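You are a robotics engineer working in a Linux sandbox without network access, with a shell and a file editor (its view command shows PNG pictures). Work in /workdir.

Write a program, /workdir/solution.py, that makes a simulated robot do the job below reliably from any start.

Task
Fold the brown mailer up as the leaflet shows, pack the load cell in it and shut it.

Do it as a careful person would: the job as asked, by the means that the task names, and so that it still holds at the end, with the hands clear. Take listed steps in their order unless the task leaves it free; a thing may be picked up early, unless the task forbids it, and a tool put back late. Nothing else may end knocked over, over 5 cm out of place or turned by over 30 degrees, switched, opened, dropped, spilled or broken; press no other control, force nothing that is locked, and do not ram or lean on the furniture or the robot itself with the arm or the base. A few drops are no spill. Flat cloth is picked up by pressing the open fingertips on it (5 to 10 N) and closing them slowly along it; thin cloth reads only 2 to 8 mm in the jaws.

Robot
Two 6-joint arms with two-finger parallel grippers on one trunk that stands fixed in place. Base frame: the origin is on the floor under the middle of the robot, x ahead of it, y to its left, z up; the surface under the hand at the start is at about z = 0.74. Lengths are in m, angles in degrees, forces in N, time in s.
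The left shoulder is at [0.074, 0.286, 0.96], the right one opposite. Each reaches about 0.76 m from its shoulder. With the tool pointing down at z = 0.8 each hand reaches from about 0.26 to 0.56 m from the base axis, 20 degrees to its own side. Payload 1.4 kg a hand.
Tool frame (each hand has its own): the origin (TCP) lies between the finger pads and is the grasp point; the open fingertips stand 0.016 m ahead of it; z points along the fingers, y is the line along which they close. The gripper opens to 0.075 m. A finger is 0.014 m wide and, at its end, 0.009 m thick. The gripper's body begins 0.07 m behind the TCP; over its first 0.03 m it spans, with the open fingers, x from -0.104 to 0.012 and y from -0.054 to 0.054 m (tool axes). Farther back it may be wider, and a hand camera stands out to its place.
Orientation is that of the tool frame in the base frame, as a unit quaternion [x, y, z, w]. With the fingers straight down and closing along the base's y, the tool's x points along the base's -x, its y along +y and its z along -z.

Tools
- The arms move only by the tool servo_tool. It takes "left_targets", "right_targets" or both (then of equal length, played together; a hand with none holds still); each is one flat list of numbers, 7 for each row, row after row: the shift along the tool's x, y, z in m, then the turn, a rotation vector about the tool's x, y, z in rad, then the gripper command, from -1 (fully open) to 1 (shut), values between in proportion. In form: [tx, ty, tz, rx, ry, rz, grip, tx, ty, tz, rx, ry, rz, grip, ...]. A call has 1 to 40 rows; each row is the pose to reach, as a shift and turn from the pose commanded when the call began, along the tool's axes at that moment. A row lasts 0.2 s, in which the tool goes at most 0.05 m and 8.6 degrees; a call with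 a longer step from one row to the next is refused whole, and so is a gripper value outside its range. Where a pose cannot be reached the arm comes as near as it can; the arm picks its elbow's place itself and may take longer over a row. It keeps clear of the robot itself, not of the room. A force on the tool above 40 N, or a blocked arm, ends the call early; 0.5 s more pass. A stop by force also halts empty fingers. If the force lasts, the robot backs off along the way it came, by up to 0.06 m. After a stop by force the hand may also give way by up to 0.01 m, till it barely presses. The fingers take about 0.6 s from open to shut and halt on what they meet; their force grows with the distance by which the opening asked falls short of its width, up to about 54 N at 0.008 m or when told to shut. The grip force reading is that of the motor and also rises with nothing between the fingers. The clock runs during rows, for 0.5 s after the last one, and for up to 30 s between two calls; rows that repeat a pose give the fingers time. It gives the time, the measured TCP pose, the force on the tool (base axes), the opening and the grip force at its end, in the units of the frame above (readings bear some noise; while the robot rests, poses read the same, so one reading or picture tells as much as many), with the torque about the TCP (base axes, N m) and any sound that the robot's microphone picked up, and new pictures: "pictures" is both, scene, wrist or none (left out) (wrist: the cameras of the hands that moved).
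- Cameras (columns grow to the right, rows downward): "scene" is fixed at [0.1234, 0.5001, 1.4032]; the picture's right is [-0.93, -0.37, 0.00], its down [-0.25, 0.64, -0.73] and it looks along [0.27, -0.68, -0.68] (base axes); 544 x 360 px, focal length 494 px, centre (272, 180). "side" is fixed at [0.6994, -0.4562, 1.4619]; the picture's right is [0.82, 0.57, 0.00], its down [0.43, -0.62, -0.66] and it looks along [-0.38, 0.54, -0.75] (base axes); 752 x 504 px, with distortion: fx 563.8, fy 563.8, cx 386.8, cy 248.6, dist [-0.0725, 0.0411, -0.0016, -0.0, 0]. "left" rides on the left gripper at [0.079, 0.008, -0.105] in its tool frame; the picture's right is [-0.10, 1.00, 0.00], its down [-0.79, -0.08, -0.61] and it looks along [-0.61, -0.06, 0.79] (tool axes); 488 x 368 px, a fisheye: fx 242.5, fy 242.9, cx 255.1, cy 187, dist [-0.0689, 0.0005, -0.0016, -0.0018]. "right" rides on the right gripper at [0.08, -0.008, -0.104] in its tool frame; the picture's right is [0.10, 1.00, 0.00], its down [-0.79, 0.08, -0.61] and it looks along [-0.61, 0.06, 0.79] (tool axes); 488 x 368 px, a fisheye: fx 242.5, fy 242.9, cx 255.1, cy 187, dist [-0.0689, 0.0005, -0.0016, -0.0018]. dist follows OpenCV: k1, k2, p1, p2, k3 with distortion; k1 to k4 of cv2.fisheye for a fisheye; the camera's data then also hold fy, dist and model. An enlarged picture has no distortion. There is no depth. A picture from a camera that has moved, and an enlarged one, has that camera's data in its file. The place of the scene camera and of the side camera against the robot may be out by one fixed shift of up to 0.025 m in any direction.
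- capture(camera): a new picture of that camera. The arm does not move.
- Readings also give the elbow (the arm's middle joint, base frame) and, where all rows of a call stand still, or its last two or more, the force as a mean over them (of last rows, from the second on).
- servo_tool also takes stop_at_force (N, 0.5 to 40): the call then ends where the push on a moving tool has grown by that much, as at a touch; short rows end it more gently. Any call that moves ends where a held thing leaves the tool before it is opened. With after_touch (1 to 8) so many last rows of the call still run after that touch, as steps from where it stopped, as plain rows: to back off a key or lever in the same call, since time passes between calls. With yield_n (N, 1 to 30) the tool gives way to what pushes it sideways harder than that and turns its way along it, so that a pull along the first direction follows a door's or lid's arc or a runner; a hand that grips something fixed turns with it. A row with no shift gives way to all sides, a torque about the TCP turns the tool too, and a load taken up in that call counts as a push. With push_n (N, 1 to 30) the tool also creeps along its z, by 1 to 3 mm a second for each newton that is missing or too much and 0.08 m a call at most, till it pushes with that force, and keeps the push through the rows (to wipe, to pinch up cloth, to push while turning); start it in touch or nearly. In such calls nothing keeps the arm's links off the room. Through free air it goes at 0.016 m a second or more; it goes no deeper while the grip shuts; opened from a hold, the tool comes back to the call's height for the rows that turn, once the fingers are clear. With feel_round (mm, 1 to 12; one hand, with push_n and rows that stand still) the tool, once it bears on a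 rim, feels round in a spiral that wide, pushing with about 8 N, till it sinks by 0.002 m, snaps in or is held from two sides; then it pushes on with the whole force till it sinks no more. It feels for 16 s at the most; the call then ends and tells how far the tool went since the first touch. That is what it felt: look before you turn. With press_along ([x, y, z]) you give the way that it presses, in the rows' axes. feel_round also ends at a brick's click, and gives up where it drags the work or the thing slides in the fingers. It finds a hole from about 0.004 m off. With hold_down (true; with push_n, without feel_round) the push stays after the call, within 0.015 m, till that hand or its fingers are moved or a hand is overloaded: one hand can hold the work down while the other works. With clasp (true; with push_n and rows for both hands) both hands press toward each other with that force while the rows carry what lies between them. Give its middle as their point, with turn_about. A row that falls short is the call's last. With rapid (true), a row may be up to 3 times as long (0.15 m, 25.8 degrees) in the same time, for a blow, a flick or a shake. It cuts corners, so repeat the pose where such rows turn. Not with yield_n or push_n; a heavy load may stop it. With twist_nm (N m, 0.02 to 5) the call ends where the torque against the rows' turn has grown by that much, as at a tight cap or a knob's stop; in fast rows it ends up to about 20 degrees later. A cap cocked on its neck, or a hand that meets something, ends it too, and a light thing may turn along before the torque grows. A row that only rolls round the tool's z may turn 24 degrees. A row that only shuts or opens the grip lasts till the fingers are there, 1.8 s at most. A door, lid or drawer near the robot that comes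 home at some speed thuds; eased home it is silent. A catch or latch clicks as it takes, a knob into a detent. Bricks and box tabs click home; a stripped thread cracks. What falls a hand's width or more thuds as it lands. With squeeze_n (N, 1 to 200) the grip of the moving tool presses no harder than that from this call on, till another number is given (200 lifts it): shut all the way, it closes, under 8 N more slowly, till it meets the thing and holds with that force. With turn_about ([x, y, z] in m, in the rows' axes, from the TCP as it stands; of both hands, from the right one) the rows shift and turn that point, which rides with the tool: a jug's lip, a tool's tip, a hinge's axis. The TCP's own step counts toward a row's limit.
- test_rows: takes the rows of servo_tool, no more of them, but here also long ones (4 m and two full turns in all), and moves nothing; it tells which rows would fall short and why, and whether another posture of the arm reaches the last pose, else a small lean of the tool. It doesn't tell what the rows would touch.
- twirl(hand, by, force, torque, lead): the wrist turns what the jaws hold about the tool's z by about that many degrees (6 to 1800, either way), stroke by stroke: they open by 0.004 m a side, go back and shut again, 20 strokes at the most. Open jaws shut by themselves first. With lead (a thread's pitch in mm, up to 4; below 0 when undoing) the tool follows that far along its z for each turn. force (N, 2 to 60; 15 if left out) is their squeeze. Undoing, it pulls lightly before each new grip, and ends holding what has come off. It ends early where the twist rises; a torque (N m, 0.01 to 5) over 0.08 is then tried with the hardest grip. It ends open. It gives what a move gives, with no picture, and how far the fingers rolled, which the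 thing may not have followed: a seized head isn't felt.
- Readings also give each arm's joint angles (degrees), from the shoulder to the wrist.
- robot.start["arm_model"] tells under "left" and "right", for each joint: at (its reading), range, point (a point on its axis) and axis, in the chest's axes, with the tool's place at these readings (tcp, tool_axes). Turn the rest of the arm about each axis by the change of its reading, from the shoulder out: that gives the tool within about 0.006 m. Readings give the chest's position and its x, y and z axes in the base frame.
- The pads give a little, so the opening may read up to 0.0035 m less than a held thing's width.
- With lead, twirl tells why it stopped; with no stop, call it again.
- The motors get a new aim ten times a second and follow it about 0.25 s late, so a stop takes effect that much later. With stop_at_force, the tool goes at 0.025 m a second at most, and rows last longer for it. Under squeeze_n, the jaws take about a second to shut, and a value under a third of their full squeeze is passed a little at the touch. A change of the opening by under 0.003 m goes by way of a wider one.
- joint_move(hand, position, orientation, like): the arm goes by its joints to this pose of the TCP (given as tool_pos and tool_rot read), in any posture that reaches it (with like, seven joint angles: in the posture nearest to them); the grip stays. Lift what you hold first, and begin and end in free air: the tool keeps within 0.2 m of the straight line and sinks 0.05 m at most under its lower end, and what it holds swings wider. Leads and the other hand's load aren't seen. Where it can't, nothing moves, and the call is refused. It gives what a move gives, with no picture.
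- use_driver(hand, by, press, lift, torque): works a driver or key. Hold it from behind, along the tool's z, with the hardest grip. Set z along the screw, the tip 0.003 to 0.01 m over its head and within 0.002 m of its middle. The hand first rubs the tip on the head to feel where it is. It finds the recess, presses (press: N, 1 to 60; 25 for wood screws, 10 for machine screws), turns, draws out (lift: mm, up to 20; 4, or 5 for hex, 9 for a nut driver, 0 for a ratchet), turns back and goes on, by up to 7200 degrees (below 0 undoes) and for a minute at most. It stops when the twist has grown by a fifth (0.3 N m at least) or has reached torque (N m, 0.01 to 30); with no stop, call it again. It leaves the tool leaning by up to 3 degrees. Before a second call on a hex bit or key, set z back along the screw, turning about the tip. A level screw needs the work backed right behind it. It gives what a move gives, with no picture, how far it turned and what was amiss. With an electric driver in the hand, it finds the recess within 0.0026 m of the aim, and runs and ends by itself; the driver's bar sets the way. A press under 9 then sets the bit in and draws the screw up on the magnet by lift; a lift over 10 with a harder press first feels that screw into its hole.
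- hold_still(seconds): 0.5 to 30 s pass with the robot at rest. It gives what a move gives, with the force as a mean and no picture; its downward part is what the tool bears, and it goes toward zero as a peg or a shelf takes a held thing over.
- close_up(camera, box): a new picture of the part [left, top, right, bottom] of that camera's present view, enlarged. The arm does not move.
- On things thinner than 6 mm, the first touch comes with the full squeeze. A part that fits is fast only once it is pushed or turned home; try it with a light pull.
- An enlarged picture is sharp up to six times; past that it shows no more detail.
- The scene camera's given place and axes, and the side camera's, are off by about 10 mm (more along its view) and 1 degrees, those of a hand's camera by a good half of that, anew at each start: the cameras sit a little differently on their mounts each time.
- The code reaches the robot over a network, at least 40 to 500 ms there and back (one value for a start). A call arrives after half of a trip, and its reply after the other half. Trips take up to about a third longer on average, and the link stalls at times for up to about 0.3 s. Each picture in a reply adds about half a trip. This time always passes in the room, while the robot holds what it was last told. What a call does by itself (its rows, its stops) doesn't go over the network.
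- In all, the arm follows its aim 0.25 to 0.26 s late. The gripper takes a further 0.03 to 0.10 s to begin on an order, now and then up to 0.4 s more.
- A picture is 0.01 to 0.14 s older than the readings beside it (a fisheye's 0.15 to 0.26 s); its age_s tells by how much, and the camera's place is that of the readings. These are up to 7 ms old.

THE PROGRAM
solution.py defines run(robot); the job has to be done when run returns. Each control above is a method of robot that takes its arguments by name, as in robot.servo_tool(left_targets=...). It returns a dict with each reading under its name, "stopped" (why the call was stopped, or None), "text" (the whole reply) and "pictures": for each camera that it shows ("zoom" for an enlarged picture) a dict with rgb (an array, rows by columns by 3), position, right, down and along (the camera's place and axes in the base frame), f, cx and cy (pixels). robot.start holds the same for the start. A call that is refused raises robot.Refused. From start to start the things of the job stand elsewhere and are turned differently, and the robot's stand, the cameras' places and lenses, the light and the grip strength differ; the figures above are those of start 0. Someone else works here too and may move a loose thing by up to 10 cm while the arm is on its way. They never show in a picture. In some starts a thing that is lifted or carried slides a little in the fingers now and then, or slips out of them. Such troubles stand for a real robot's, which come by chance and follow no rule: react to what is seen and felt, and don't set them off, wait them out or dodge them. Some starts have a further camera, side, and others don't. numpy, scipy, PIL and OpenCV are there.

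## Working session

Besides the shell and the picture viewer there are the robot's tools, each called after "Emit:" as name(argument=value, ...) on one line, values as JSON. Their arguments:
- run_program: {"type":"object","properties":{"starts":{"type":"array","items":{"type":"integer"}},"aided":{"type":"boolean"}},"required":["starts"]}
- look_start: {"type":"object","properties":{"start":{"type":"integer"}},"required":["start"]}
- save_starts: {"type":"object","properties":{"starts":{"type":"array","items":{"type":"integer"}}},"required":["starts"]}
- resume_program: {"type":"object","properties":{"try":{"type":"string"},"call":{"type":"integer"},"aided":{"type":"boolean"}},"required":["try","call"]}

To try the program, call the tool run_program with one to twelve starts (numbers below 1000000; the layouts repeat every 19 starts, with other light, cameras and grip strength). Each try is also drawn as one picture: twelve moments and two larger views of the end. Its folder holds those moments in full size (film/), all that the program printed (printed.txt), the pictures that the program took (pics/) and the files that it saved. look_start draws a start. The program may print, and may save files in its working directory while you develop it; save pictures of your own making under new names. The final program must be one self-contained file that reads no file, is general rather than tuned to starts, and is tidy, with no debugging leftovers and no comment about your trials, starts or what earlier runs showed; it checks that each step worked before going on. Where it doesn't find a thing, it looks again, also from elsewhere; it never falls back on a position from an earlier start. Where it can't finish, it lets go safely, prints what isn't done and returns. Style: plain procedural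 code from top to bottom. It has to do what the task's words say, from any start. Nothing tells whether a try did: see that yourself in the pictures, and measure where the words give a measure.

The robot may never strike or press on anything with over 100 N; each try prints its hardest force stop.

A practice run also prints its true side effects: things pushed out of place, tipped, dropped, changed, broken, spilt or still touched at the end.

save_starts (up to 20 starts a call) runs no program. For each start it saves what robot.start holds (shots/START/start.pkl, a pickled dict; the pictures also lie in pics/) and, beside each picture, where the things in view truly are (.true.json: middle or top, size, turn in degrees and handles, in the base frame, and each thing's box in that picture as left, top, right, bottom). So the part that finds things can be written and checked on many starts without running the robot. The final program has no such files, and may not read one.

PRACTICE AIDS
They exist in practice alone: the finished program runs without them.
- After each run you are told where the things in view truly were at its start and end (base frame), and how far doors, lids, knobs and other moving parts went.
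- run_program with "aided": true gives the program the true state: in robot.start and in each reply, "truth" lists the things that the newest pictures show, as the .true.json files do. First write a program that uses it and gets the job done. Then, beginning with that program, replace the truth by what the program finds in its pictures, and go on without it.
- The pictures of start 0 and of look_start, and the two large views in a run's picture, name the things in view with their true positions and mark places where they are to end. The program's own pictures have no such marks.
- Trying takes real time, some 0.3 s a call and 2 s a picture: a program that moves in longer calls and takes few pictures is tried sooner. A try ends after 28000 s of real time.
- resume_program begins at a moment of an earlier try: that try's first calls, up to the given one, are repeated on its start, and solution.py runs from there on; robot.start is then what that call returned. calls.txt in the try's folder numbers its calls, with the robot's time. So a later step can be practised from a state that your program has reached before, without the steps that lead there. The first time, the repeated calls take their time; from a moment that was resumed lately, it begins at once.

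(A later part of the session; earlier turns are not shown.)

```bash
cd /workdir && cat src/p3.py
```

```text
# ---------------------------------------------------------------- key poses

END = np.array([0, 0, 17.5])        # between the fingertips
X, Y, Z = np.eye(3)
FLOOR_PLAN = on_table(0, 0, 0)
NUDGES = [spin(2 * unit(np.array(axis))) for axis in product((-1, 0, 1), repeat=3)]
DETOURS = [(0, 0, 0), (0, 0, 35), (0, 40, 15), (-40, 0, 20), (0, 0, 80), (0, 80, 40), (-50, 50, 60)]
DECK = np.array([[0, 0, 860]]), np.array([[207, 410, 25]])      # the robot's own deck, as a box
DECK_EDGES = np.array(list(product([207], range(-410, 411, 20), (835, 885))))


def key(place, turn, point=END, gap=0, push=(0, 0, 0), frame=None):
    """A point of the tool at a place in the mailer's frame, with the hand's turn, its gap and its push."""
    return {'frame': S['mailer'] if frame is None else frame, 'place': np.array(place, float), 'turn': turn,
            'point': np.array(point, float), 'gap': gap, 'push': np.array(push, float)}


def key_at(tool, gap):
    return key((0, 0, 0), np.eye(3), (0, 0, 0), gap, frame=tool)


def vary(k, by=(0, 0, 0), **changes):
    return {**k, 'place': k['place'] + by, **changes}


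def eased(k, by=(0, 0, 0), **changes):
    return vary(k, by, push=np.zeros(3), **changes)


def backed(k, distance, up=0):
    return eased(k, up * Z - distance * k['turn'][:, 2])


def key_pose(k):
    return k['frame'] @ pose(k['place'] - k['turn'] @ k['point'], k['turn'])


def lean(camera, towards, by):
    """Fingers down and the camera at one azimuth; then the hand leant over towards another."""
    return rz(towards) @ ry(by) @ rz(camera - towards) @ rx(180)


def tip(turn, way, gap=0, finger=None):
    """The point of the fingertips that leads that way; with finger, of the finger on that side alone."""
    x, y, _ = np.tanh(8 * turn.T @ way)
    if finger is None:
        return np.array([7 * x, (gap / 2 + 7.5) * y, END[2]])
    return np.array([7 * x, np.sign(turn[:, 1] @ finger) * (gap / 2 + 3.75) + 3.75 * y, END[2]])


def on_panel(name, x, y, angles, off=0):
    """A point of the flat blank's underside, or that far off it, as it lies now; and the way it folds."""
    frame = panel_frames(angles)[name]
    return apply(frame, [x, y, -CARD / 2 - off]), frame[:3, 2]


def touch(name, x, y, angles, turn, off=0, force=0, gap=0, finger=None):
    place, way = on_panel(name, x, y, angles, off)
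    return key(place, turn, tip(turn, way, gap, finger), gap, force * way)


def fingertips(hand, point=END):
    return apply(inv(S['mailer']) @ tool_pose(hand), point)


def joints_for(hand, k):
    """The joint angles to ask for, so that the soft arm comes to this key and pushes as it says; and their margin."""
    q, margin = inverse(hand, key_pose(k))
    if k['push'].any():
        q = q + np.degrees(jacobian(hand, q, k['point']).T @ k['frame'][:3, :3] @ k['push'] / STIFFNESS)
    q = q - S['offsets'][hand]
    return q, min(margin + 3, inverse(hand, forward(hand, q))[1], (q - LIMITS[:, 0]).min(), (LIMITS[:, 1] - q).min())


def command(hand, k):
    """The pose to ask for at this key. At the edge of the arm's reach, the hand is turned as little as will do."""
    for _ in range(12):
        q, margin = joints_for(hand, k)
        if margin > 2:
            return forward(hand, q)
        k = max((vary(k, turn=turn @ k['turn']) for turn in NUDGES), key=lambda trial: joints_for(hand, trial)[1])
    raise Trouble(f'the {hand} hand cannot reach')


def leeway(hand, k):
    """The least room that the arm has at this key: to its limits, the deck, the table and what stands there."""
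    tool, area = key_pose(k), S['area']
    q, margin = joints_for(hand, k)
    if margin < -4:
        return 3 * margin
    corners = hand_corners(tool, k['gap'])
    every, body = corners.reshape(-1, 3), corners[10:].reshape(-1, 3)
    _, y, height = (body - TABLE * Z).T
    beyond_tape = np.maximum(height - 190, (height - (area['tape'] - 50 - y)) / 1.4)
    leaflet = area['far'] + 0.3 * (every[:, 2] - TABLE) - every[:, 0]
    deck = [min(box_distance(hand_corners(there, k['gap']).reshape(-1, 3), *DECK),
                box_distance(apply(inv(there), DECK_EDGES), *hand_boxes(k['gap'])))
            for there in (tool, forward(hand, q))]
    return min(3 * margin, *deck, height.min() + 5, beyond_tape.min() + 10, leaflet.min())


def between_arms(hand, tool, gap):
    """The distance from this arm, with its tool at this pose, to the other arm."""
    other = OTHER[hand]
    arms = [(tool, gap, arm_points(hand, tool)), (tool_pose(other), opening(other), arm_points(other, tool_pose(other)))]
    distances = [norm(arms[0][2][:, None] - arms[1][2], axis=2).min() - 2 * ARM_RADIUS]
    for (mine, my_gap, _), (theirs, their_gap, balls) in (arms, arms[::-1]):
        corners = hand_corners(theirs, their_gap).reshape(-1, 3)
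        distances += [box_distance(apply(inv(mine), corners), *hand_boxes(my_gap)),
                      box_distance(apply(inv(mine), balls), *hand_boxes(my_gap)) - ARM_RADIUS]
    return min(distances)


def room_by_card(k):
    places, _, owners = COARSE_RIM
    card = place_points(placed_panels(inv(key_pose(k)) @ S['mailer'], S['angles']), places, owners)
    return box_distance(card, *hand_boxes(k['gap']))


def room_beside(hand, k):
    """The distance from this key's arm to the other arm, and from its hand to the mailer."""
    return min(room_by_card(k), between_arms(hand, key_pose(k), k['gap']))


def room_for(hand, keys):
    return min(leeway(hand, k) for k in keys)


# ---------------------------------------------------------------- motion

def note(reply):
    S['reply'] = reply
    S['clicked'] |= 'click' in str(reply.get('heard'))
    return reply


def set_aim(hand, aim):
    """Go to this pose by the joints, which also settles what the commanded pose is after a stop."""
    try:
        note(S['robot'].joint_move(hand=hand, position=(aim[:3, 3] / 1000).tolist(),
                                   orientation=Rotation.from_matrix(aim[:3, :3]).as_quat().tolist()))
        S['aim'][hand] = aim
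        S['adrift'].discard(hand)
    except S['robot'].Refused:
        S['aim'][hand] = reading(hand)
        S['adrift'].add(hand)


def play(paths, **options):
    """Run a list of (pose, gap) rows for each hand named."""
    length = max(map(len, paths.values()))
    paths = {hand: rows + rows[-1:] * (length - len(rows)) for hand, rows in paths.items()}
    count, targets = min(length, 40), {}
    for hand, rows in paths.items():
        steps = [(inv(S['aim'][hand]) @ aim, gap) for aim, gap in rows[:count]]
        targets[hand + '_targets'] = [float(x) for step, gap in steps for x in (
            *step[:3, 3] / 1000, *np.radians(spin_of(step[:3, :3])), np.clip(1 - gap / 37.5, -1, 1))]
    try:
        reply = note(S['robot'].servo_tool(pictures='none', **targets, **options))
    except S['robot'].Refused as refusal:
        raise Trouble(f'a move was refused: {refusal}')
    stop = reply['stopped']
    if stop and 'left the tool' not in stop:        # card that gives way in the jaws is told as a lost hold
        for hand in HANDS:
            S['gap'][hand] = opening(hand)
            set_aim(hand, reading(hand))
        raise Trouble(stop)
    done = int(stop.split('row ')[1].split()[0]) if stop else count
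    for hand, rows in paths.items():
        S['aim'][hand], S['gap'][hand] = rows[done - 1]
    for hand in HANDS:
        if stop or any(name.startswith(hand) and 'out of reach' in name for name in reply):
            set_aim(hand, S['aim'][hand])
    done -= bool(stop)
    if done < length:
        return play({hand: rows[done:] for hand, rows in paths.items()}, **options)
    return reply


def straight_rows(hand, keys, step=30, turn=7, hold=0):
    rows, start, gap = [], S['aim'][hand], S['gap'][hand]
    for k in keys:
        goal = command(hand, k)
        shift, swing = goal[:3, 3] - start[:3, 3], spin_of(start[:3, :3].T @ goal[:3, :3])
        count = max(1, int(np.ceil(max(norm(shift) / step, norm(swing) / turn))))
        rows += [(pose(start[:3, 3] + u * shift, start[:3, :3] @ spin(u * swing)), gap + u * (k['gap'] - gap))
                 for u in np.arange(1, count + 1) / count]
        start, gap = goal, k['gap']
    return rows + rows[-1:] * hold


def move(hand, *keys, step=30, turn=7, hold=0, **options):
    return play({hand: straight_rows(hand, keys, step, turn, hold)}, **options)


def move_both(keys, step=30, turn=7, hold=0, **options):
    return play({hand: straight_rows(hand, [k], step, turn, hold) for hand, k in keys.items()}, **options)


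def travel(hand, k, hold=1, **options):
    """Through free air, with all joints turning evenly; the path is raised or bowed out where it lacks room."""
    start, goal = S['aim'][hand], command(hand, k)
    a, b = inverse(hand, start)[0], inverse(hand, goal)[0]

    def along(u, detour):
        here = forward(hand, a + u * (b - a)) if u < 1 else goal.copy()
        here[2, 3] = max(here[2, 3], start[2, 3] + u * (goal[2, 3] - start[2, 3]))
        here[:3, 3] += min(1, 1.5 * sin(180 * u)) * np.array(detour) * [1, -SIDE[hand], 1]
        return here

    def room(detour):
        keys = [key_at(corrected(hand, along(u, detour)), max(k['gap'], S['gap'][hand]))
                for u in np.linspace(0.1, 0.9, 9)]
        return min(12, *[min(room_beside(hand, there), 2 * leeway(hand, there) - 6) for there in keys])

    detour = DETOURS[0]
    if S['mailer'] is not None and room(detour) < 12:
        detour = max(DETOURS, key=lambda detour: room(detour) - norm(detour) / 30)
    rows, last = [], start
    for u in np.linspace(0, 1, 201):
        here = along(u, detour)
        change = inv(last) @ here
        if u == 1 or norm(change[:3, 3]) > 36 or np.trace(change[:3, :3]) < 1 + 2 * cos(6.5):
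            rows.append((here, k['gap']))
            last = here
    play({hand: rows + rows[-1:] * hold}, **options)
    if hand in S['adrift']:
        set_aim(hand, goal)


def wait(seconds):
    note(S['robot'].hold_still(seconds=seconds))


def park_key(hand):
    return key((280, -360 * SIDE[hand], 250), lean(180, 0, 0), END, 75, frame=FLOOR_PLAN)


def park(hand):
    travel(hand, park_key(hand), 0, squeeze_n=200)


def pinch_shut(hand, k, what, squeeze=45):
    """Close the fingers at this key and make sure that one sheet of card is between them."""
    move(hand, eased(k, gap=0), hold=1, squeeze_n=squeeze)
    if not 0.7 < opening(hand) < 4.5:
        raise Trouble(f'the {hand} hand missed the {what}')


def stand_back():
    """Open the fingers a little, draw them out along their own length and take both hands away."""
    S['holds'].clear()
    for hand in HANDS:
        try:
            k = key_at(tool_pose(hand), min(opening(hand) + 20, 75))
            if k['frame'][2, 3] < TABLE + 190:
                move(hand, k, hold=2, squeeze_n=200)
                out = backed(k, 60)
                move(hand, out, step=15)
                move(hand, vary(out, k['frame'][2, :3] * 60))
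            park(hand)
        except Trouble:
            set_aim(hand, key_pose(park_key(hand)))


# ---------------------------------------------------------------- looking

def towards_shoulder(hand, place):
    return azimuth(shoulder(hand)[:2] - place[:2])


def sight_keys(hand, target, options, least=25):
    """Of these (camera, towards, by, distance), those from which the hand can look at a place on the table."""
    home = towards_shoulder(hand, target)
    for camera, towards, by, distance in options:
        point = S['mounts'][hand][:3, 3] + distance * np.array([-sin(22), 0, cos(22)])
        k = key(target - TABLE * Z, lean(home + camera, home + towards, by), point, 75, frame=FLOOR_PLAN)
        if leeway(hand, k) > least and (S['mailer'] is None or room_beside(hand, k) > 35):
            yield k


def glance(hand):
    return make_view(hand, S['robot'].capture(camera=hand)['pictures'][hand])


def snapshot(hand, k):
    travel(hand, k, 2, squeeze_n=200)
    return glance(hand)


def expect(spread, **angles):
    """Note the angles that creases should now have, and how far off they may be."""
    S['angles'].update(angles)
    S['unsure'].update(dict.fromkeys(angles, spread))


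def suspect(*states):
    """Note other states, as crease angles, in which the mailer may be found."""
    S['maybe'] = states


def fit_mailer(view, slack):
    """The share of the silhouette that agrees, the pose and the crease angles that suit this view best."""
    loose = ('front', 'back', 'lid', 'flap', 'outerL', 'outerR', 'wingL', 'wingR')
    spreads = {**{name: 5 for name in loose if S['angles'][name]}, **S['unsure']}
    fits = [rough_fit(view, S['mailer'], {**S['angles'], **state}, spreads, slack) for state in ({}, *S['maybe'])]
    _, frame, angles = max(fits, key=lambda fit: fit[0])
    frame, angles, share = fine_fit(view, frame, angles, list(spreads))
    return share, on_table(*planar(frame)), angles


def look(hand, slack=10):
    """Measure the mailer's pose and its doubtful creases with this hand's camera; in doubt, from elsewhere too."""
    s, seen, fits = SIDE[hand], [], []
    target = apply(S['mailer'], [0, 10, 35 if S['angles']['back'] > 30 else 0])
    options = [(s * camera, s * towards, by, distance) for distance in (280, 330, 390)
               for camera, towards in ((40, 10), (10, 10), (40, 40), (-30, -10), (-70, 0), (80, 0))
               for by in (12, 25, 0, 40)]
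    for k in sight_keys(hand, target, options):
        if all(norm(key_pose(k)[:3, 3] - place) > 45 for place in seen):
            seen.append(key_pose(k)[:3, 3])
            view = snapshot(hand, k)
            fits.append((*fit_mailer(view, slack), view))
            if fits[-1][0] < 0.6:
                fits.append((*fit_mailer(view, 40), view))
            if fits[-1][0] > 0.86 - 0.06 * len(seen) or len(seen) == 3:
                break
    share, frame, angles, view = max(fits, key=lambda fit: fit[0], default=(0, None, None, None))
    if share < 0.6:
        raise Trouble('the mailer cannot be made out')
    S.update(mailer=frame, angles=angles, unsure={}, maybe=())
    return view


def survey():
    """Raise the hands, and find the blank and the free part of the table."""
    for hand in HANDS:
        k = key_at(reading(hand), 75)
        move(hand, backed(k, max(TABLE + 250 - k['frame'][2, 3], 0)))
        park(hand)
        set_aim(hand, S['aim'][hand])
    for inwards, by in ((60, 0), (170, 10), (120, 25)):
        views = [snapshot(hand, vary(park_key(hand), (3 * by, SIDE[hand] * inwards, 0), turn=lean(180, 180, by)))
                 for hand in HANDS]
        frame, share = max((find_blank([view]) for view in views), key=lambda found: found[1])
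        area = find_work_area(views)
        if share > 0.55 and area:
            S.update(mailer=frame, area=area)
            return
    raise Trouble('the blank is not in sight')


def spread_out(hand, keys, count):
    """So many of these keys, as unlike in the arm's joints as can be, in an order that keeps moves short."""
    joints = np.array([inverse(hand, key_pose(k))[0] for k in keys]) * [2, 2, 2, 1, 1, 0.6]
    chosen = [0]
    while len(chosen) < min(count, len(keys)):
        chosen.append(norm(joints[:, None] - joints[chosen], axis=2).min(1).argmax())
    return [keys[i] for i in sorted(chosen, key=lambda i: joints[i, 5])]


def find_fingertip(grey, guess):
    left, top = np.round(guess).astype(int) - [30, 32]
    window = cv2.resize(grey[top:top + 80, left:left + 60], None, fx=4, fy=4, interpolation=cv2.INTER_CUBIC)
    threshold = (np.percentile(window[-40:], 15) + np.percentile(window[:100], 40)) / 2
    _, labels, stats, _ = cv2.connectedComponentsWithStats(np.uint8(window < threshold))
    rows, columns = np.nonzero(labels == 1 + stats[1:, cv2.CC_STAT_AREA].argmax())
    return np.array([columns[rows < rows.min() + 6].mean() + 0.5, rows.min() + 0.5]) / 4 - 0.5 + [left, top]


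def solve_calibration(sightings):
    """Joint offsets and camera mounts with which all views agree on one blank that lies on the table."""
    open_tips = np.array([[5, -38.5, 16], [5, 38.5, 16]])
    lenses, tips = {view['hand']: view['lens'] for view, _ in sightings}, {}
    for hand in HANDS:
        grey = np.median([view['grey'] for view, _ in sightings if view['hand'] == hand], 0)
        guesses = project(lenses[hand], apply(inv(S['stated mounts'][hand]), open_tips))
        tips[hand] = np.array([find_fingertip(grey, guess) for guess in guesses])
    spread = np.array([30, 30, 6] + ([2] * 6 + [6, 6, 9] + [0.6] * 3) * 2)

    def unpack(v):
        parts = dict(zip(HANDS, v[3:].reshape(2, 12)))
        return (S['mailer'] @ pose([v[0], v[1], 0], rz(v[2])), {hand: parts[hand][:6] for hand in HANDS},
                {hand: S['stated mounts'][hand] @ twist(parts[hand][6:]) for hand in HANDS})

    def residuals(v):
        frame, offsets, mounts = unpack(v)
        errors = []
        for view, seen in sightings:
            tool = forward(view['hand'], view['joints'] + offsets[view['hand']])
            error, end = tool @ mounts[view['hand']] @ seen @ inv(frame), apply(tool, END)
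            errors += [*(apply(error, end) - end), *spin_of(error[:3, :3]) * 4]
        for hand in HANDS:
            errors += list(3 * (project(lenses[hand], apply(inv(mounts[hand]), open_tips)) - tips[hand]).ravel())
        return np.r_[errors, 0.7 * v / spread]

    result = least_squares(residuals, np.zeros(27), loss='soft_l1', f_scale=1.5, x_scale=spread)
    return *unpack(result.x), abs(result.fun[:6 * len(sightings)]).max()


def calibrate():
    """Use the flat blank as a target, to learn how far joints and cameras are from what they read."""
    options = [(towards + camera, towards, by, distance) for distance, camera, towards, by in
               product((260, 320), (0, -50, 50), (0, -45, 45), (10, -5, 25, 40))]
    sightings = []
    for hand, count in (('left', 6), ('right', 6), ('left', 1)):
        park(OTHER[hand])
        keys = list(sight_keys(hand, apply(S['mailer'], [0, 35, 0]), options))
        for k in spread_out(hand, keys, count) if keys else []:
            view = snapshot(hand, k)
            frame, _, share = fine_fit(view, find_blank([view])[0], {}, [], level=False)
            if share > 0.75:
                sightings.append((view, inv(camera_pose(view)) @ frame))
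                S['mailer'] = on_table(*planar(frame))
    views = [view for view, _ in sightings]
    if any(sum(view['hand'] == hand for view in views) < 4 for hand in HANDS):
        raise Trouble('too few good views of the blank')
    frame, offsets, mounts, worst = solve_calibration(sightings)
    if worst > 8:
        raise Trouble('the views of the blank do not agree')
    S.update(mailer=frame, offsets=offsets, mounts=mounts)
    S['area'] = find_work_area(views) or S['area']
    S['cell'] = find_disc(views, cell_ground(), CELL_HEIGHT)[0]


def cell_ground():
    area, xs, ys = S['area'], GRID[:, 0, 0], GRID[0, :, 1]
    return GRID[(xs > area['near'] - 30) & (xs < area['far'] + 20)][:, (ys > area['tape'] - 190) & (ys < area['left'] + 30)]


def cell_seen_near(view, place, within, floor=0, least=0.5):
    """Whether this view shows the cell's top so near to a place; a clear view brings the cell's place up to date."""
    reach = within + 42
    grid = place + np.mgrid[-reach:reach + 1, -reach:reach + 1].transpose(1, 2, 0)
    spot, score = find_disc([view], grid, floor + CELL_HEIGHT)
    found = score > least and norm(spot - place) < within
    if found and score > 0.55:
        S['cell'] = spot
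    return found


def look_for_cell(hand):
    """Find the cell's top from close by; if it is not where it was, search the table and look again."""
    options = [(camera, 0, by, distance) for distance in (230, 290, 350) for by in (0, 12, 25, 40)
               for camera in (45, -45, 0, 90, -90)]
    middle = np.array([(S['area']['near'] + S['area']['far']) / 2, S['area']['tape'] + 60])
    for overview in (False, False, True, False):
        place = middle if overview else S['cell']
        k = next(sight_keys(hand, np.r_[place, TABLE + CELL_HEIGHT], options[40:] if overview else options), None)
        if k:
            view = snapshot(hand, k)
            if cell_seen_near(view, place, 25):
                return
            S['cell'] = find_disc([view], cell_ground(), CELL_HEIGHT)[0]
    raise Trouble('the load cell is not in sight')
```

```bash
cd /workdir && sed -n 1,470p src/p4.py
```

```text
# ---------------------------------------------------------------- making room

def outline_on_table(frame):
    places, _, owners = COARSE_RIM
    points = place_points(placed_panels(frame, S['angles']), places, owners)
    return points[points[:, 2] < TABLE + 70, :2]


def kept_clear(frame):
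    """The nearest pose at which the mailer lies on the table, clear of the leaflet, the tape and the cell."""
    area, frame = S['area'], frame.copy()
    for _ in range(40):
        outline = outline_on_table(frame)
        push = np.array([min(area['far'] - 15 - outline[:, 0].max(), 0),
                         max(area['tape'] - 20 - outline[:, 1].min(), 0)], float)
        push += [max(area['near'] + 70 - frame[0, 3], 0), min(area['left'] - 70 - frame[1, 3], 0)]
        push += unit(frame[:2, 3] - S['cell']) * max(55 - norm(outline - S['cell'], axis=1).min(), 0)
        if norm(push) < 1:
            break
        frame[:2, 3] += unit(push) * min(norm(push), 10)
    return frame


def bench():
    """Where the mailer is folded: within reach of both hands, with room for the right one beside it."""
    area = S['area']
    return on_table(415, max(area['tape'] + 260, 40), -89)


def cell_key(place, turn, gap, load=0):
    return key(place, turn, (0, 0, 2), gap, load * Z, FLOOR_PLAN)


def cell_turns(hand, end, headings):
    """The hand's turns for picking the cell up and for setting it down: alike in lean, so that it stays level."""
    start = np.r_[S['cell'], 23]

    def room(place, turn):
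        keys = [cell_key(place + up * Z, turn, 66) for up in (0, 50, 100)]
        return min(15, room_for(hand, keys), *[room_by_card(k) + 12 for k in keys[1:]])

    def option(place, choices, by):
        return max(((room(place, turn), turn) for turn in (lean(a, a, by) for a in choices)), key=lambda pair: pair[0])

    around = towards_shoulder(hand, start) + np.array([0, 25, -25, 50, -50, 80, -80])
    plans = [(option(start, around, by), option(end, headings, by)) for by in (38, 45, 30, 22, 52, 15, 5)]
    (_, pick), (_, drop) = max(plans, key=lambda plan: min(plan[0][0], plan[1][0]))
    return pick, drop


def pick_cell(hand, end, headings):
    """Grip the cell, after a last look from just above it; gives that key and the turn for setting it down."""
    for _ in range(4):
        pick, drop = cell_turns(hand, end, headings)
        k = cell_key([*S['cell'], 23], pick, 75)
        travel(hand, vary(k, 100 * Z), squeeze_n=200)
        move(hand, vary(k, 42 * Z), hold=2)
        if cell_seen_near(glance(hand), S['cell'], 14, least=0.35):
            k = cell_key([*S['cell'], 23], pick, 75)
            move(hand, vary(k, 35 * Z), k, step=12, hold=1)
            move(hand, vary(k, gap=0), hold=2, squeeze_n=30)
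            if 46 < opening(hand) < 66:
                return vary(k, gap=0), drop
            move(hand, k, hold=2, squeeze_n=200)
        move(hand, vary(k, 100 * Z))
        look_for_cell(hand)
    raise Trouble('the load cell was missed')


def carry_cell(hand, route, headings):
    """Take the cell along these places of its foot; at the last one, the hand leans to one of the headings."""
    route = np.array(route) + 23 * Z
    k, drop = pick_cell(hand, route[-1], headings)
    k, down = vary(k, push=CELL_WEIGHT * Z), cell_key(route[-1], drop, 0, CELL_WEIGHT)
    swing = spin_of(drop @ k['turn'].T)
    crossing = [vary(k, u * (route[0] - k['place']) + (1 - u) * 20 * Z, turn=spin(u * swing) @ k['turn'])
                for u in np.linspace(0, 1, 6)]
    entering = [vary(down, place=place) for place in route[1:-1]] + [vary(down, 12 * Z)]
    for keys in (crossing, entering, [down, eased(down)]):
        move(hand, *keys, step=20 if keys is crossing else 12, hold=1)
        S['cell'] = apply(tool_pose(hand), down['point'])[:2]
        if opening(hand) < 46:
            raise Trouble('the load cell slipped out')
    down = eased(down, gap=min(opening(hand) + 12, 75))
    move(hand, down, hold=1, squeeze_n=200)
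    move(hand, backed(down, 30, 25), backed(down, 40, 70), step=15)


def set_cell_aside():
    """Stand the cell in the far corner by the tape, unless it is out of the way already."""
    park('left')
    look_for_cell('right')
    area, (x, y) = S['area'], S['cell']
    corner = np.array([min(area['far'] - 70, 600), area['tape']])
    if x < corner[0] - 25 or y > corner[1] + 25:
        outline = outline_on_table(S['mailer'])
        spots = [corner + shift for shift in ((0, 0), (0, -20), (-20, -20), (0, -40), (-30, -40))]
        spot = max(spots, key=lambda spot: min(norm(outline - spot, axis=1).min(), 45))
        carry_cell('right', [(*spot, 20), (*spot, 0)], towards_shoulder('right', spot) + np.array([0, 25, -25]))
        look_for_cell('right')
    park('right')


# ---------------------------------------------------------------- the front wall

def heel_key(x, y, camera, by, gap, push, span=None):
    """The rear finger on the card at (x, y), and the hand rolled back about it."""
    turn = lean(camera, 90, by)
    point = (0, np.sign(turn[1, 1]) * ((span or gap) / 2 + 7.5), END[2])
    return key((x, y, CARD), turn, point, gap, push)


def lever_plan(frame):
    """The hand, its place along the front wall and its camera's side with most room to lever the wall up."""
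    def room(hand, x, camera):
        keys = [heel_key(x, y, camera, by, 62, -20 * Z) for y, by in ((-30, -3), (-44, 30), (-12, 26))]
        return room_for(hand, [vary(k, frame=frame) for k in keys + [eased(keys[0], 70 * Z)]])

    return max((min(room(*plan), 30), plan) for plan in product(HANDS, (22, -22), (0, 180)))


def slide_within_reach():
    """Drag the flat blank with the closed fingertips towards a place where its front wall can be worked."""
    frames = [kept_clear(pose([x, y, 0]) @ S['mailer']) for x in range(-140, 141, 20) for y in range(-120, 121, 40)]
    goal = max(frames, key=lambda frame: lever_plan(frame)[0] - norm(frame[:3, 3] - S['mailer'][:3, 3]) / 25)
    way = S['mailer'][:3, :3].T @ (goal[:3, 3] - S['mailer'][:3, 3])
    way *= min(1.4, 130 / max(norm(way), 1))

    def stroke(hand, camera, by):
        home = towards_shoulder(hand, S['mailer'][:3, 3]) - planar(S['mailer'])[2]
        turn = lean(home + camera, home, by)
        k = key((0, 35, CARD), turn, tip(turn, -Z))
        return [vary(k, 70 * Z), k, vary(k, way)]

    hand, camera, by = max(product(HANDS, (0, 60, -60, 100, -100), (10, -10, 25)),
                           key=lambda plan: min(room_for(plan[0], stroke(*plan)), 25))
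    above, start, end = stroke(hand, camera, by)
    park(OTHER[hand])
    travel(hand, above)
    move(hand, vary(start, 8 * Z))
    move(hand, start, vary(start, push=-5 * Z), step=8, hold=1)
    push = 2 * unit(way) - 5 * Z
    move(hand, vary(start, push=push), vary(end, push=push), step=15, hold=1)
    here = vary(end, place=fingertips(hand, end['point']) * [1, 1, 0] + CARD * Z)
    move(hand, here, vary(here, 70 * Z), step=20)
    S['mailer'] = S['mailer'] @ pose(0.7 * way)
    look(hand, 25)


def wedge_edge(hand, x, camera, gaps):
    """Squeeze the flat front wall's edge against a finger on its crease, and roll back to lift it."""
    turn = lean(camera, 90, -3.2)
    inwards = np.sign(turn[1, 1])
    k = key((x, -48, 1.9), turn, (0, 19 * inwards, END[2]), 62)
    travel(hand, vary(k, 60 * Z))
    move(hand, vary(k, 8 * Z), hold=1)
    move(hand, k, vary(k, push=-22 * Z), step=8, hold=1)
    move(hand, vary(k, push=-22 * Z, gap=gaps[0]), hold=1, squeeze_n=20)
    edge = fingertips(hand, (0, -inwards * opening(hand) / 2, END[2]))[1]
    keys = [heel_key(x, edge + max(gap, 42) + 7.5, camera, by, gap, (0, 1, by / 9 - 22), max(gap, 42))
            for by, gap in zip((0, 4, 9, 15, 22, 28, 34, 40), gaps[1:] + gaps[-1:] * 4)]
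    keys = keys[:5] + [k for k in keys[5:] if leeway(hand, k) > 3]
    move(hand, *keys, hold=1)
    k = vary(keys[-1], push=-4 * Z, gap=opening(hand) + 12)
    move(hand, k, eased(k, (0, -4, 10)), squeeze_n=200)
    move(hand, eased(k, (0, -4, 40), turn=lean(camera, 90, 20)), eased(k, (0, 10, 70), turn=lean(camera, 90, 8)))
    expect(12, front=15)


def lever_wall(hand, x, camera):
    """With one finger on the base and the other behind the raised edge, roll back and close."""
    def edge(angle):
        return on_panel('front', 0, -92.4, {'front': angle})[0]

    now = S['angles']['front']
    heel, height = edge(now)[1] + 75.5, edge(now)[2] - CARD
    keys = [heel_key(x, heel, camera, 0, 74, -16 * Z)]
    for angle in np.arange(now, 113, 6):
        _, y, z = edge(angle) - [0, heel, CARD]
        by = azimuth([-y, z]) - np.degrees(np.arcsin(height / np.hypot(y, z)))
        k = heel_key(x, heel, camera, by, np.sqrt(y * y + z * z - height ** 2) - 9.5, -16 * Z)
        if by > 42 or by > 15 and leeway(hand, k) < 3:
            break
        keys.append(k)
        bent, rolled = angle, by
    travel(hand, eased(keys[0], 75 * Z))
    move(hand, eased(keys[0], 45 * Z), hold=1)
    move(hand, eased(keys[0], 7 * Z), step=12)
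    move(hand, eased(keys[0]), keys[0], step=8)
    move(hand, *keys[1:], hold=2, squeeze_n=20)
    k = heel_key(x, heel, camera, rolled, 74, -4 * Z)
    move(hand, vary(keys[-1], push=-6 * Z), k, eased(k, 4 * Z), squeeze_n=200)
    move(hand, eased(k, (0, -4, 35), turn=lean(camera, 90, rolled / 2)), eased(k, 80 * Z, turn=lean(camera, 90, 0)))
    expect(14, front=0.5 * bent)


def raise_front_wall():
    """Lever the front wall up until it stays steep enough to be pinched from above."""
    wedges = [(50, 47, 44, 41, 39), (46, 46, 42, 39, 39), (44, 44, 44, 40, 40)]
    looker, wanted = None, 8
    for _ in range(18):
        if looker and S['angles']['front'] > 42:
            return
        room, (hand, x, camera) = lever_plan(S['mailer'])
        if room < wanted and looker:
            slide_within_reach()
            looker, wanted = 'either', max(wanted - 2, 0)
        elif looker != hand:
            park(OTHER[hand])
            look(hand)
            looker = hand
        elif S['angles']['front'] < 8:
            wedge_edge(hand, x, camera, wedges[0])
            wedges.append(wedges.pop(0))
            look(hand)
        else:
            lever_wall(hand, x, camera)
            look(hand)
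    raise Trouble('the front wall does not come up')


# ---------------------------------------------------------------- holding the mailer by its front wall

def wall_key(grasp, angle, gap=0, force=0, facing=None):
    """Fingers astride the front wall at (x, y) of the blank, tilted along it; facing turns the hand alone."""
    x, y, tilt, side = grasp
    frame = panel_frames({'front': angle if facing is None else facing})['front']
    along, across = frame[:3, :3] @ rz(90 + tilt)[:, 0], side * frame[:3, 2]
    return key(on_panel('front', x, y, {'front': angle}, -CARD / 2)[0],
               np.stack([np.cross(across, along), across, along], 1), END, gap, -force * Z)


def grip_wall(hand, grasp, facing):
    now = S['angles']['front']
    k = wall_key(grasp, now, 30 + 0.5 * max(facing - now - 15, 0), facing=facing)
    travel(hand, backed(k, 50, 50))
    move(hand, backed(k, 30, 10), hold=1)
    move(hand, k, step=8, hold=1)
    pinch_shut(hand, k, 'front wall')


def carry_plan(goal):
    """The hand and grasp that take the mailer farthest towards the goal, and the keys of that way."""
    start, now = planar(S['mailer']), S['angles']['front']
    change = planar(goal) - start
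    short = wrap(change[2])
    grasps = [(x, -66, 0, side) for x in (22, -22) for side in (1, -1)]
    grasps += [(s * x, y, s * tilt, -s) for x, y, tilt in ((28, -72, 25), (31, -80, 45)) for s in (1, -1)]
    best = (-np.inf, None)
    for turn in [short] + [short - 360 * np.sign(short)] * int(abs(short) > 140):
        frames = [kept_clear(on_table(*start + u * np.r_[change[:2], turn])) for u in np.linspace(0, 1, 13)]
        for hand, grasp in product(HANDS, grasps):
            facings = [a for a in now + np.array([10, 20, 30, 40]) if room_for(
                hand, [backed(wall_key(grasp, now, 40, facing=a), *off) for off in ((0, 0), (50, 50))]) > 8]
            keys = []
            for frame in frames if facings else []:
                options = (vary(wall_key(grasp, a, force=1), frame=frame) for a in (88, 78, 98, 68))
                k = next((k for k in options if room_for(hand, [k, backed(k, 60)]) > 8), None)
                if k is None:
                    break
                keys.append(k)
            if keys:
                left = (13 - len(keys)) / 12
                score = -(abs(turn) + norm(change[:2])) * left - 0.1 * (abs(grasp[2]) + facings[0] + abs(turn))
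                if score > best[0]:
                    best = (score, (hand, grasp, facings[0], keys))
    if best[1] is None:
        raise Trouble('no hand reaches the front wall')
    return best[1]


def carry_to(goal):
    """Slide the mailer to this pose by its front wall, taking a new grip where a wrist runs out of turn."""
    looker, goal = None, kept_clear(goal)
    for _ in range(8):
        error = planar(goal) - planar(S['mailer'])
        if norm(error[:2]) < 22 and abs(wrap(error[2])) < 7:
            return
        hand, grasp, facing, keys = carry_plan(goal)
        if hand != looker:
            park(OTHER[hand])
            look(hand)
            looker = hand
            continue
        rest = S['angles']['front']
        grip_wall(hand, grasp, facing)
        move(hand, wall_key(grasp, facing, force=2), *keys, step=20, turn=6, hold=1)
        S['mailer'] = keys[-1]['frame']
        options = (wall_key(grasp, a) for a in rest + np.array([5, 15, 25]))
        k = next((k for k in options if room_for(hand, [k, backed(k, 60)]) > 8), eased(keys[-1]))
        move(hand, k, turn=5)
        k = vary(k, -5 * Y, gap=44)
        move(hand, k, step=2, squeeze_n=200)
        move(hand, backed(k, 60))
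        expect(8, front=max(rest, 53))
        look(hand, 14)
    raise Trouble('the mailer does not come to its place')


def side_grasp(hand, y=-80):
    return 31 * SIDE[hand], y, 48 * SIDE[hand], -SIDE[hand]


def let_go(hand):
    if hand in S['holds']:
        k = eased(S['holds'].pop(hand))
        move(hand, k, hold=1)
        k = vary(k, gap=22)
        move(hand, k, squeeze_n=200)
        move(hand, backed(k, 25), backed(k, 50, 40), backed(k, 70, 90))
        if not S['holds'] and S['angles']['outerL'] < 70:
            expect(12, front=62)


def hold_front(hand, y=-80):
    """Have this hand, leaning to its own side, hold the front wall upright; the other one lets go of it."""
    if hand not in S['holds']:
        if not S['holds']:
            park(OTHER[hand])
        look(hand)
        grasp = side_grasp(hand, y)
        grip_wall(hand, grasp, min(max(S['angles']['front'] + 6, 65), 90))
        let_go(OTHER[hand])
        S['holds'][hand] = wall_key(grasp, 90, force=3)
        if S['clicked'] and S['angles']['front'] < 80:
            move(hand, wall_key(grasp, 75, force=7), wall_key(grasp, 102, force=8), step=8, turn=4, hold=3)
        move(hand, S['holds'][hand], step=8, turn=4, hold=2)
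        expect(4, front=90)


# ---------------------------------------------------------------- the back wall

def behind_lid(radius, angle):
    return key((0, 44 + radius * cos(angle), radius * sin(angle)), lean(180, 90, 62), (0, -7.5, END[2]))


def get_under_lid():
    """Tip the blank up by its front wall, and put the left fingers under the lid's end."""
    under, grasp, rest = lean(180, 90, 50), (-22, -66, 0, 1), S['angles']['front']
    travel('left', key((0, 262, 90), under))
    move('left', key((0, 262, 12), under))
    grip_wall('right', grasp, rest + 8)
    move('right', wall_key(grasp, rest), vary(wall_key(grasp, 30), 18 * Z),
         vary(wall_key(grasp, min(rest - 22, 30)), 36 * Z), turn=4, hold=2)
    move('left', key((0, 192, 14), under), step=20, hold=1)
    k = wall_key(grasp, rest - 8)
    move('right', vary(k, 10 * Z), k, step=8, turn=4, hold=1)
    k = vary(k, gap=30)
    move('right', k, hold=1, squeeze_n=200)
    move('right', backed(k, 40), backed(k, 55, 25), hold=1)


def crease_back_wall():
    """While the right hand pins the base, swing the lid over and press the wall well beyond upright."""
    turn, start = lean(180, -90, 40), S['angles']['back']
    press = key((0, -22, CARD), turn, tip(turn, -Z), 0, -20 * Z)
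    if start < 15:
        get_under_lid()
    else:
        travel('left', behind_lid(215, start - 8))
        move('left', behind_lid(190, start - 12), behind_lid(149, start - 12))
    travel('right', eased(press, (0, -10, 90)))
    move('right', eased(press, 25 * Z), hold=1)
    move('right', eased(press), press, step=8, hold=1)
    swing = [behind_lid(150.5 - angle / 8, angle) for angle in (12, 25, 40, 55, 70, 85, 100, 112) if angle > start - 12]
    down = [behind_lid(*spot) for spot in ((139, 100), (140, 85), (138, 70), (120, 66), (90, 63), (60, 58), (42, 54))]
    over = [touch('back', 0, 86, {'back': angle}, lean(180, 90, by), force=force) for angle, by, force in
            ((70, 60, 2), (85, 55, 3), (100, 50, 3.5), (110, 45, 4), (120, 40, 4), (128, 35, 4))]
    flat = [vary(touch('back', 0, 86, {'back': angle}, lean(180, 90, by)), push=np.array([0, -1, -7]))
            for angle, by in ((128, 35), (141, 30))]
    move('left', *swing, step=15, hold=1)
    move('left', *down, *over, flat[0], step=15, hold=1)
    move('right', eased(press), backed(press, 110), vary(backed(press, 110), -80 * Y), step=20)
    move('left', flat[1], step=6, hold=1)
    wait(5)
    move('left', *[eased(k) for k in (over + flat)[::-1]], backed(over[0], 110), step=15)
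    park('left')
    expect(10, front=S['angles']['front'], lid=2)
    expect(28, back=80)


def raise_back_wall():
    for _ in range(4):
        if S['angles']['back'] < 45:
            carry_to(on_table(415, np.clip(S['area']['tape'] + 140, 0, 60), 5))
            park('left')
            look('right')
        crease_back_wall()
        look('right')
        if S['angles']['back'] > 76:
            return
    raise Trouble('the back wall does not stay up')


# ---------------------------------------------------------------- ears and side walls

def side_lean(hand, camera, towards, by):
    """As lean, with the azimuths meant for the right hand and mirrored for the left."""
    return lean(camera, towards, by) if SIDE[hand] > 0 else lean(180 - camera, 180 - towards, by)


def fold_ear(hand, wall):
    s, name = SIDE[hand], wall + 'ear' + TAG[hand]

    def at(angle, off=0, force=0):
        if wall == 'front':
            y, turn = -63, side_lean(hand, -20, -20, 46)
        else:
            y, turn = 68, side_lean(hand, np.interp(angle, [0, 50], [-75, -100]),
                                    np.interp(angle, [10, 60], [0, -60]), 52)
        return touch(name, s * 99, y, {**S['angles'], name: angle}, turn, off, force)

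    start = at(0, 12 if wall == 'front' else 18)
    keys = [at(angle, force=1.5) for angle in np.linspace(10, 155, 9)]
    travel(hand, vary(start, (s * 50, 0, 80)))
    move(hand, vary(start, (s * 30, 0, 8)), start)
    move(hand, *keys, step=12, hold=6)
    move(hand, *[eased(k) for k in keys[:2:-2]], eased(keys[3], (s * 40, 0, 40)), eased(keys[3], (s * 50, 0, 80)))
    expect(34, **{name: 82})


def fold_ears(hand):
    hold_front(OTHER[hand])
    look(hand)
    for _ in range(3):
        walls = [wall for wall in ('back', 'front') if S['angles'][wall + 'ear' + TAG[hand]] < 60]
        if not walls:
            return
        for wall in walls:
            fold_ear(hand, wall)
        look(hand, 5)
    raise Trouble(f'the {hand} ears do not stay in')


def side_turn(hand, outwards, forwards):
    """Fingers closing across the side wall, the hand leant outwards and to the front."""
    return rx(forwards) @ ry(SIDE[hand] * outwards) @ lean(-90, 0, 0)


def side_names(hand):
    return [name + TAG[hand] for name in ('outer', 'top', 'inner')]


def roll_keys(hand):
    """The inner finger takes the side flap up and over; the outer one comes to lie behind the outer wall."""
    s, keys = SIDE[hand], []
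    for *bends, outwards, gap, force in (
            (15, 3, 2, 55, 0, 1), (35, 5, 3, 55, 0, 1), (55, 6, 4, 50, 0, 1), (75, 8, 5, 45, 0, 1),
            (90, 12, 8, 40, 10, 2), (90, 35, 10, 40, 30, 3), (90, 60, 10, 40, 45, 3),
            (90, 85, 10, 40, None, 3), (90, 100, 12, 38, None, 4)):
        angles, turn = dict(zip(side_names(hand), bends)), side_turn(hand, outwards, 30 * min(1, bends[0] / 75))
        place, way = on_panel('inner' + TAG[hand], s * 162, -6, angles)
        if gap is None:
            gap = (74.6 - s * place[0]) / cos(outwards) - abs(tip(turn, way, 0, -s * X)[1])
        keys.append(key(place, turn, tip(turn, way, gap, -s * X), gap, force * way))
    return keys


def side_state(hand, *bends):
    return dict(zip(side_names(hand), bends))


def lift_side(hand):
    """Bring the side flap upright; to get under a flat one, the holding hand tips the mailer."""
    s, other, keys = SIDE[hand], OTHER[hand], roll_keys(hand)
    held, turn, outer = S['holds'][other], keys[0]['turn'], S['angles']['outer' + TAG[hand]]
    if outer < 20:
        k = key((s * 207, -8, 7), turn, tip(turn, -Z))
        travel(hand, vary(k, (s * 10, 0, 90)))
        move(hand, k)
```

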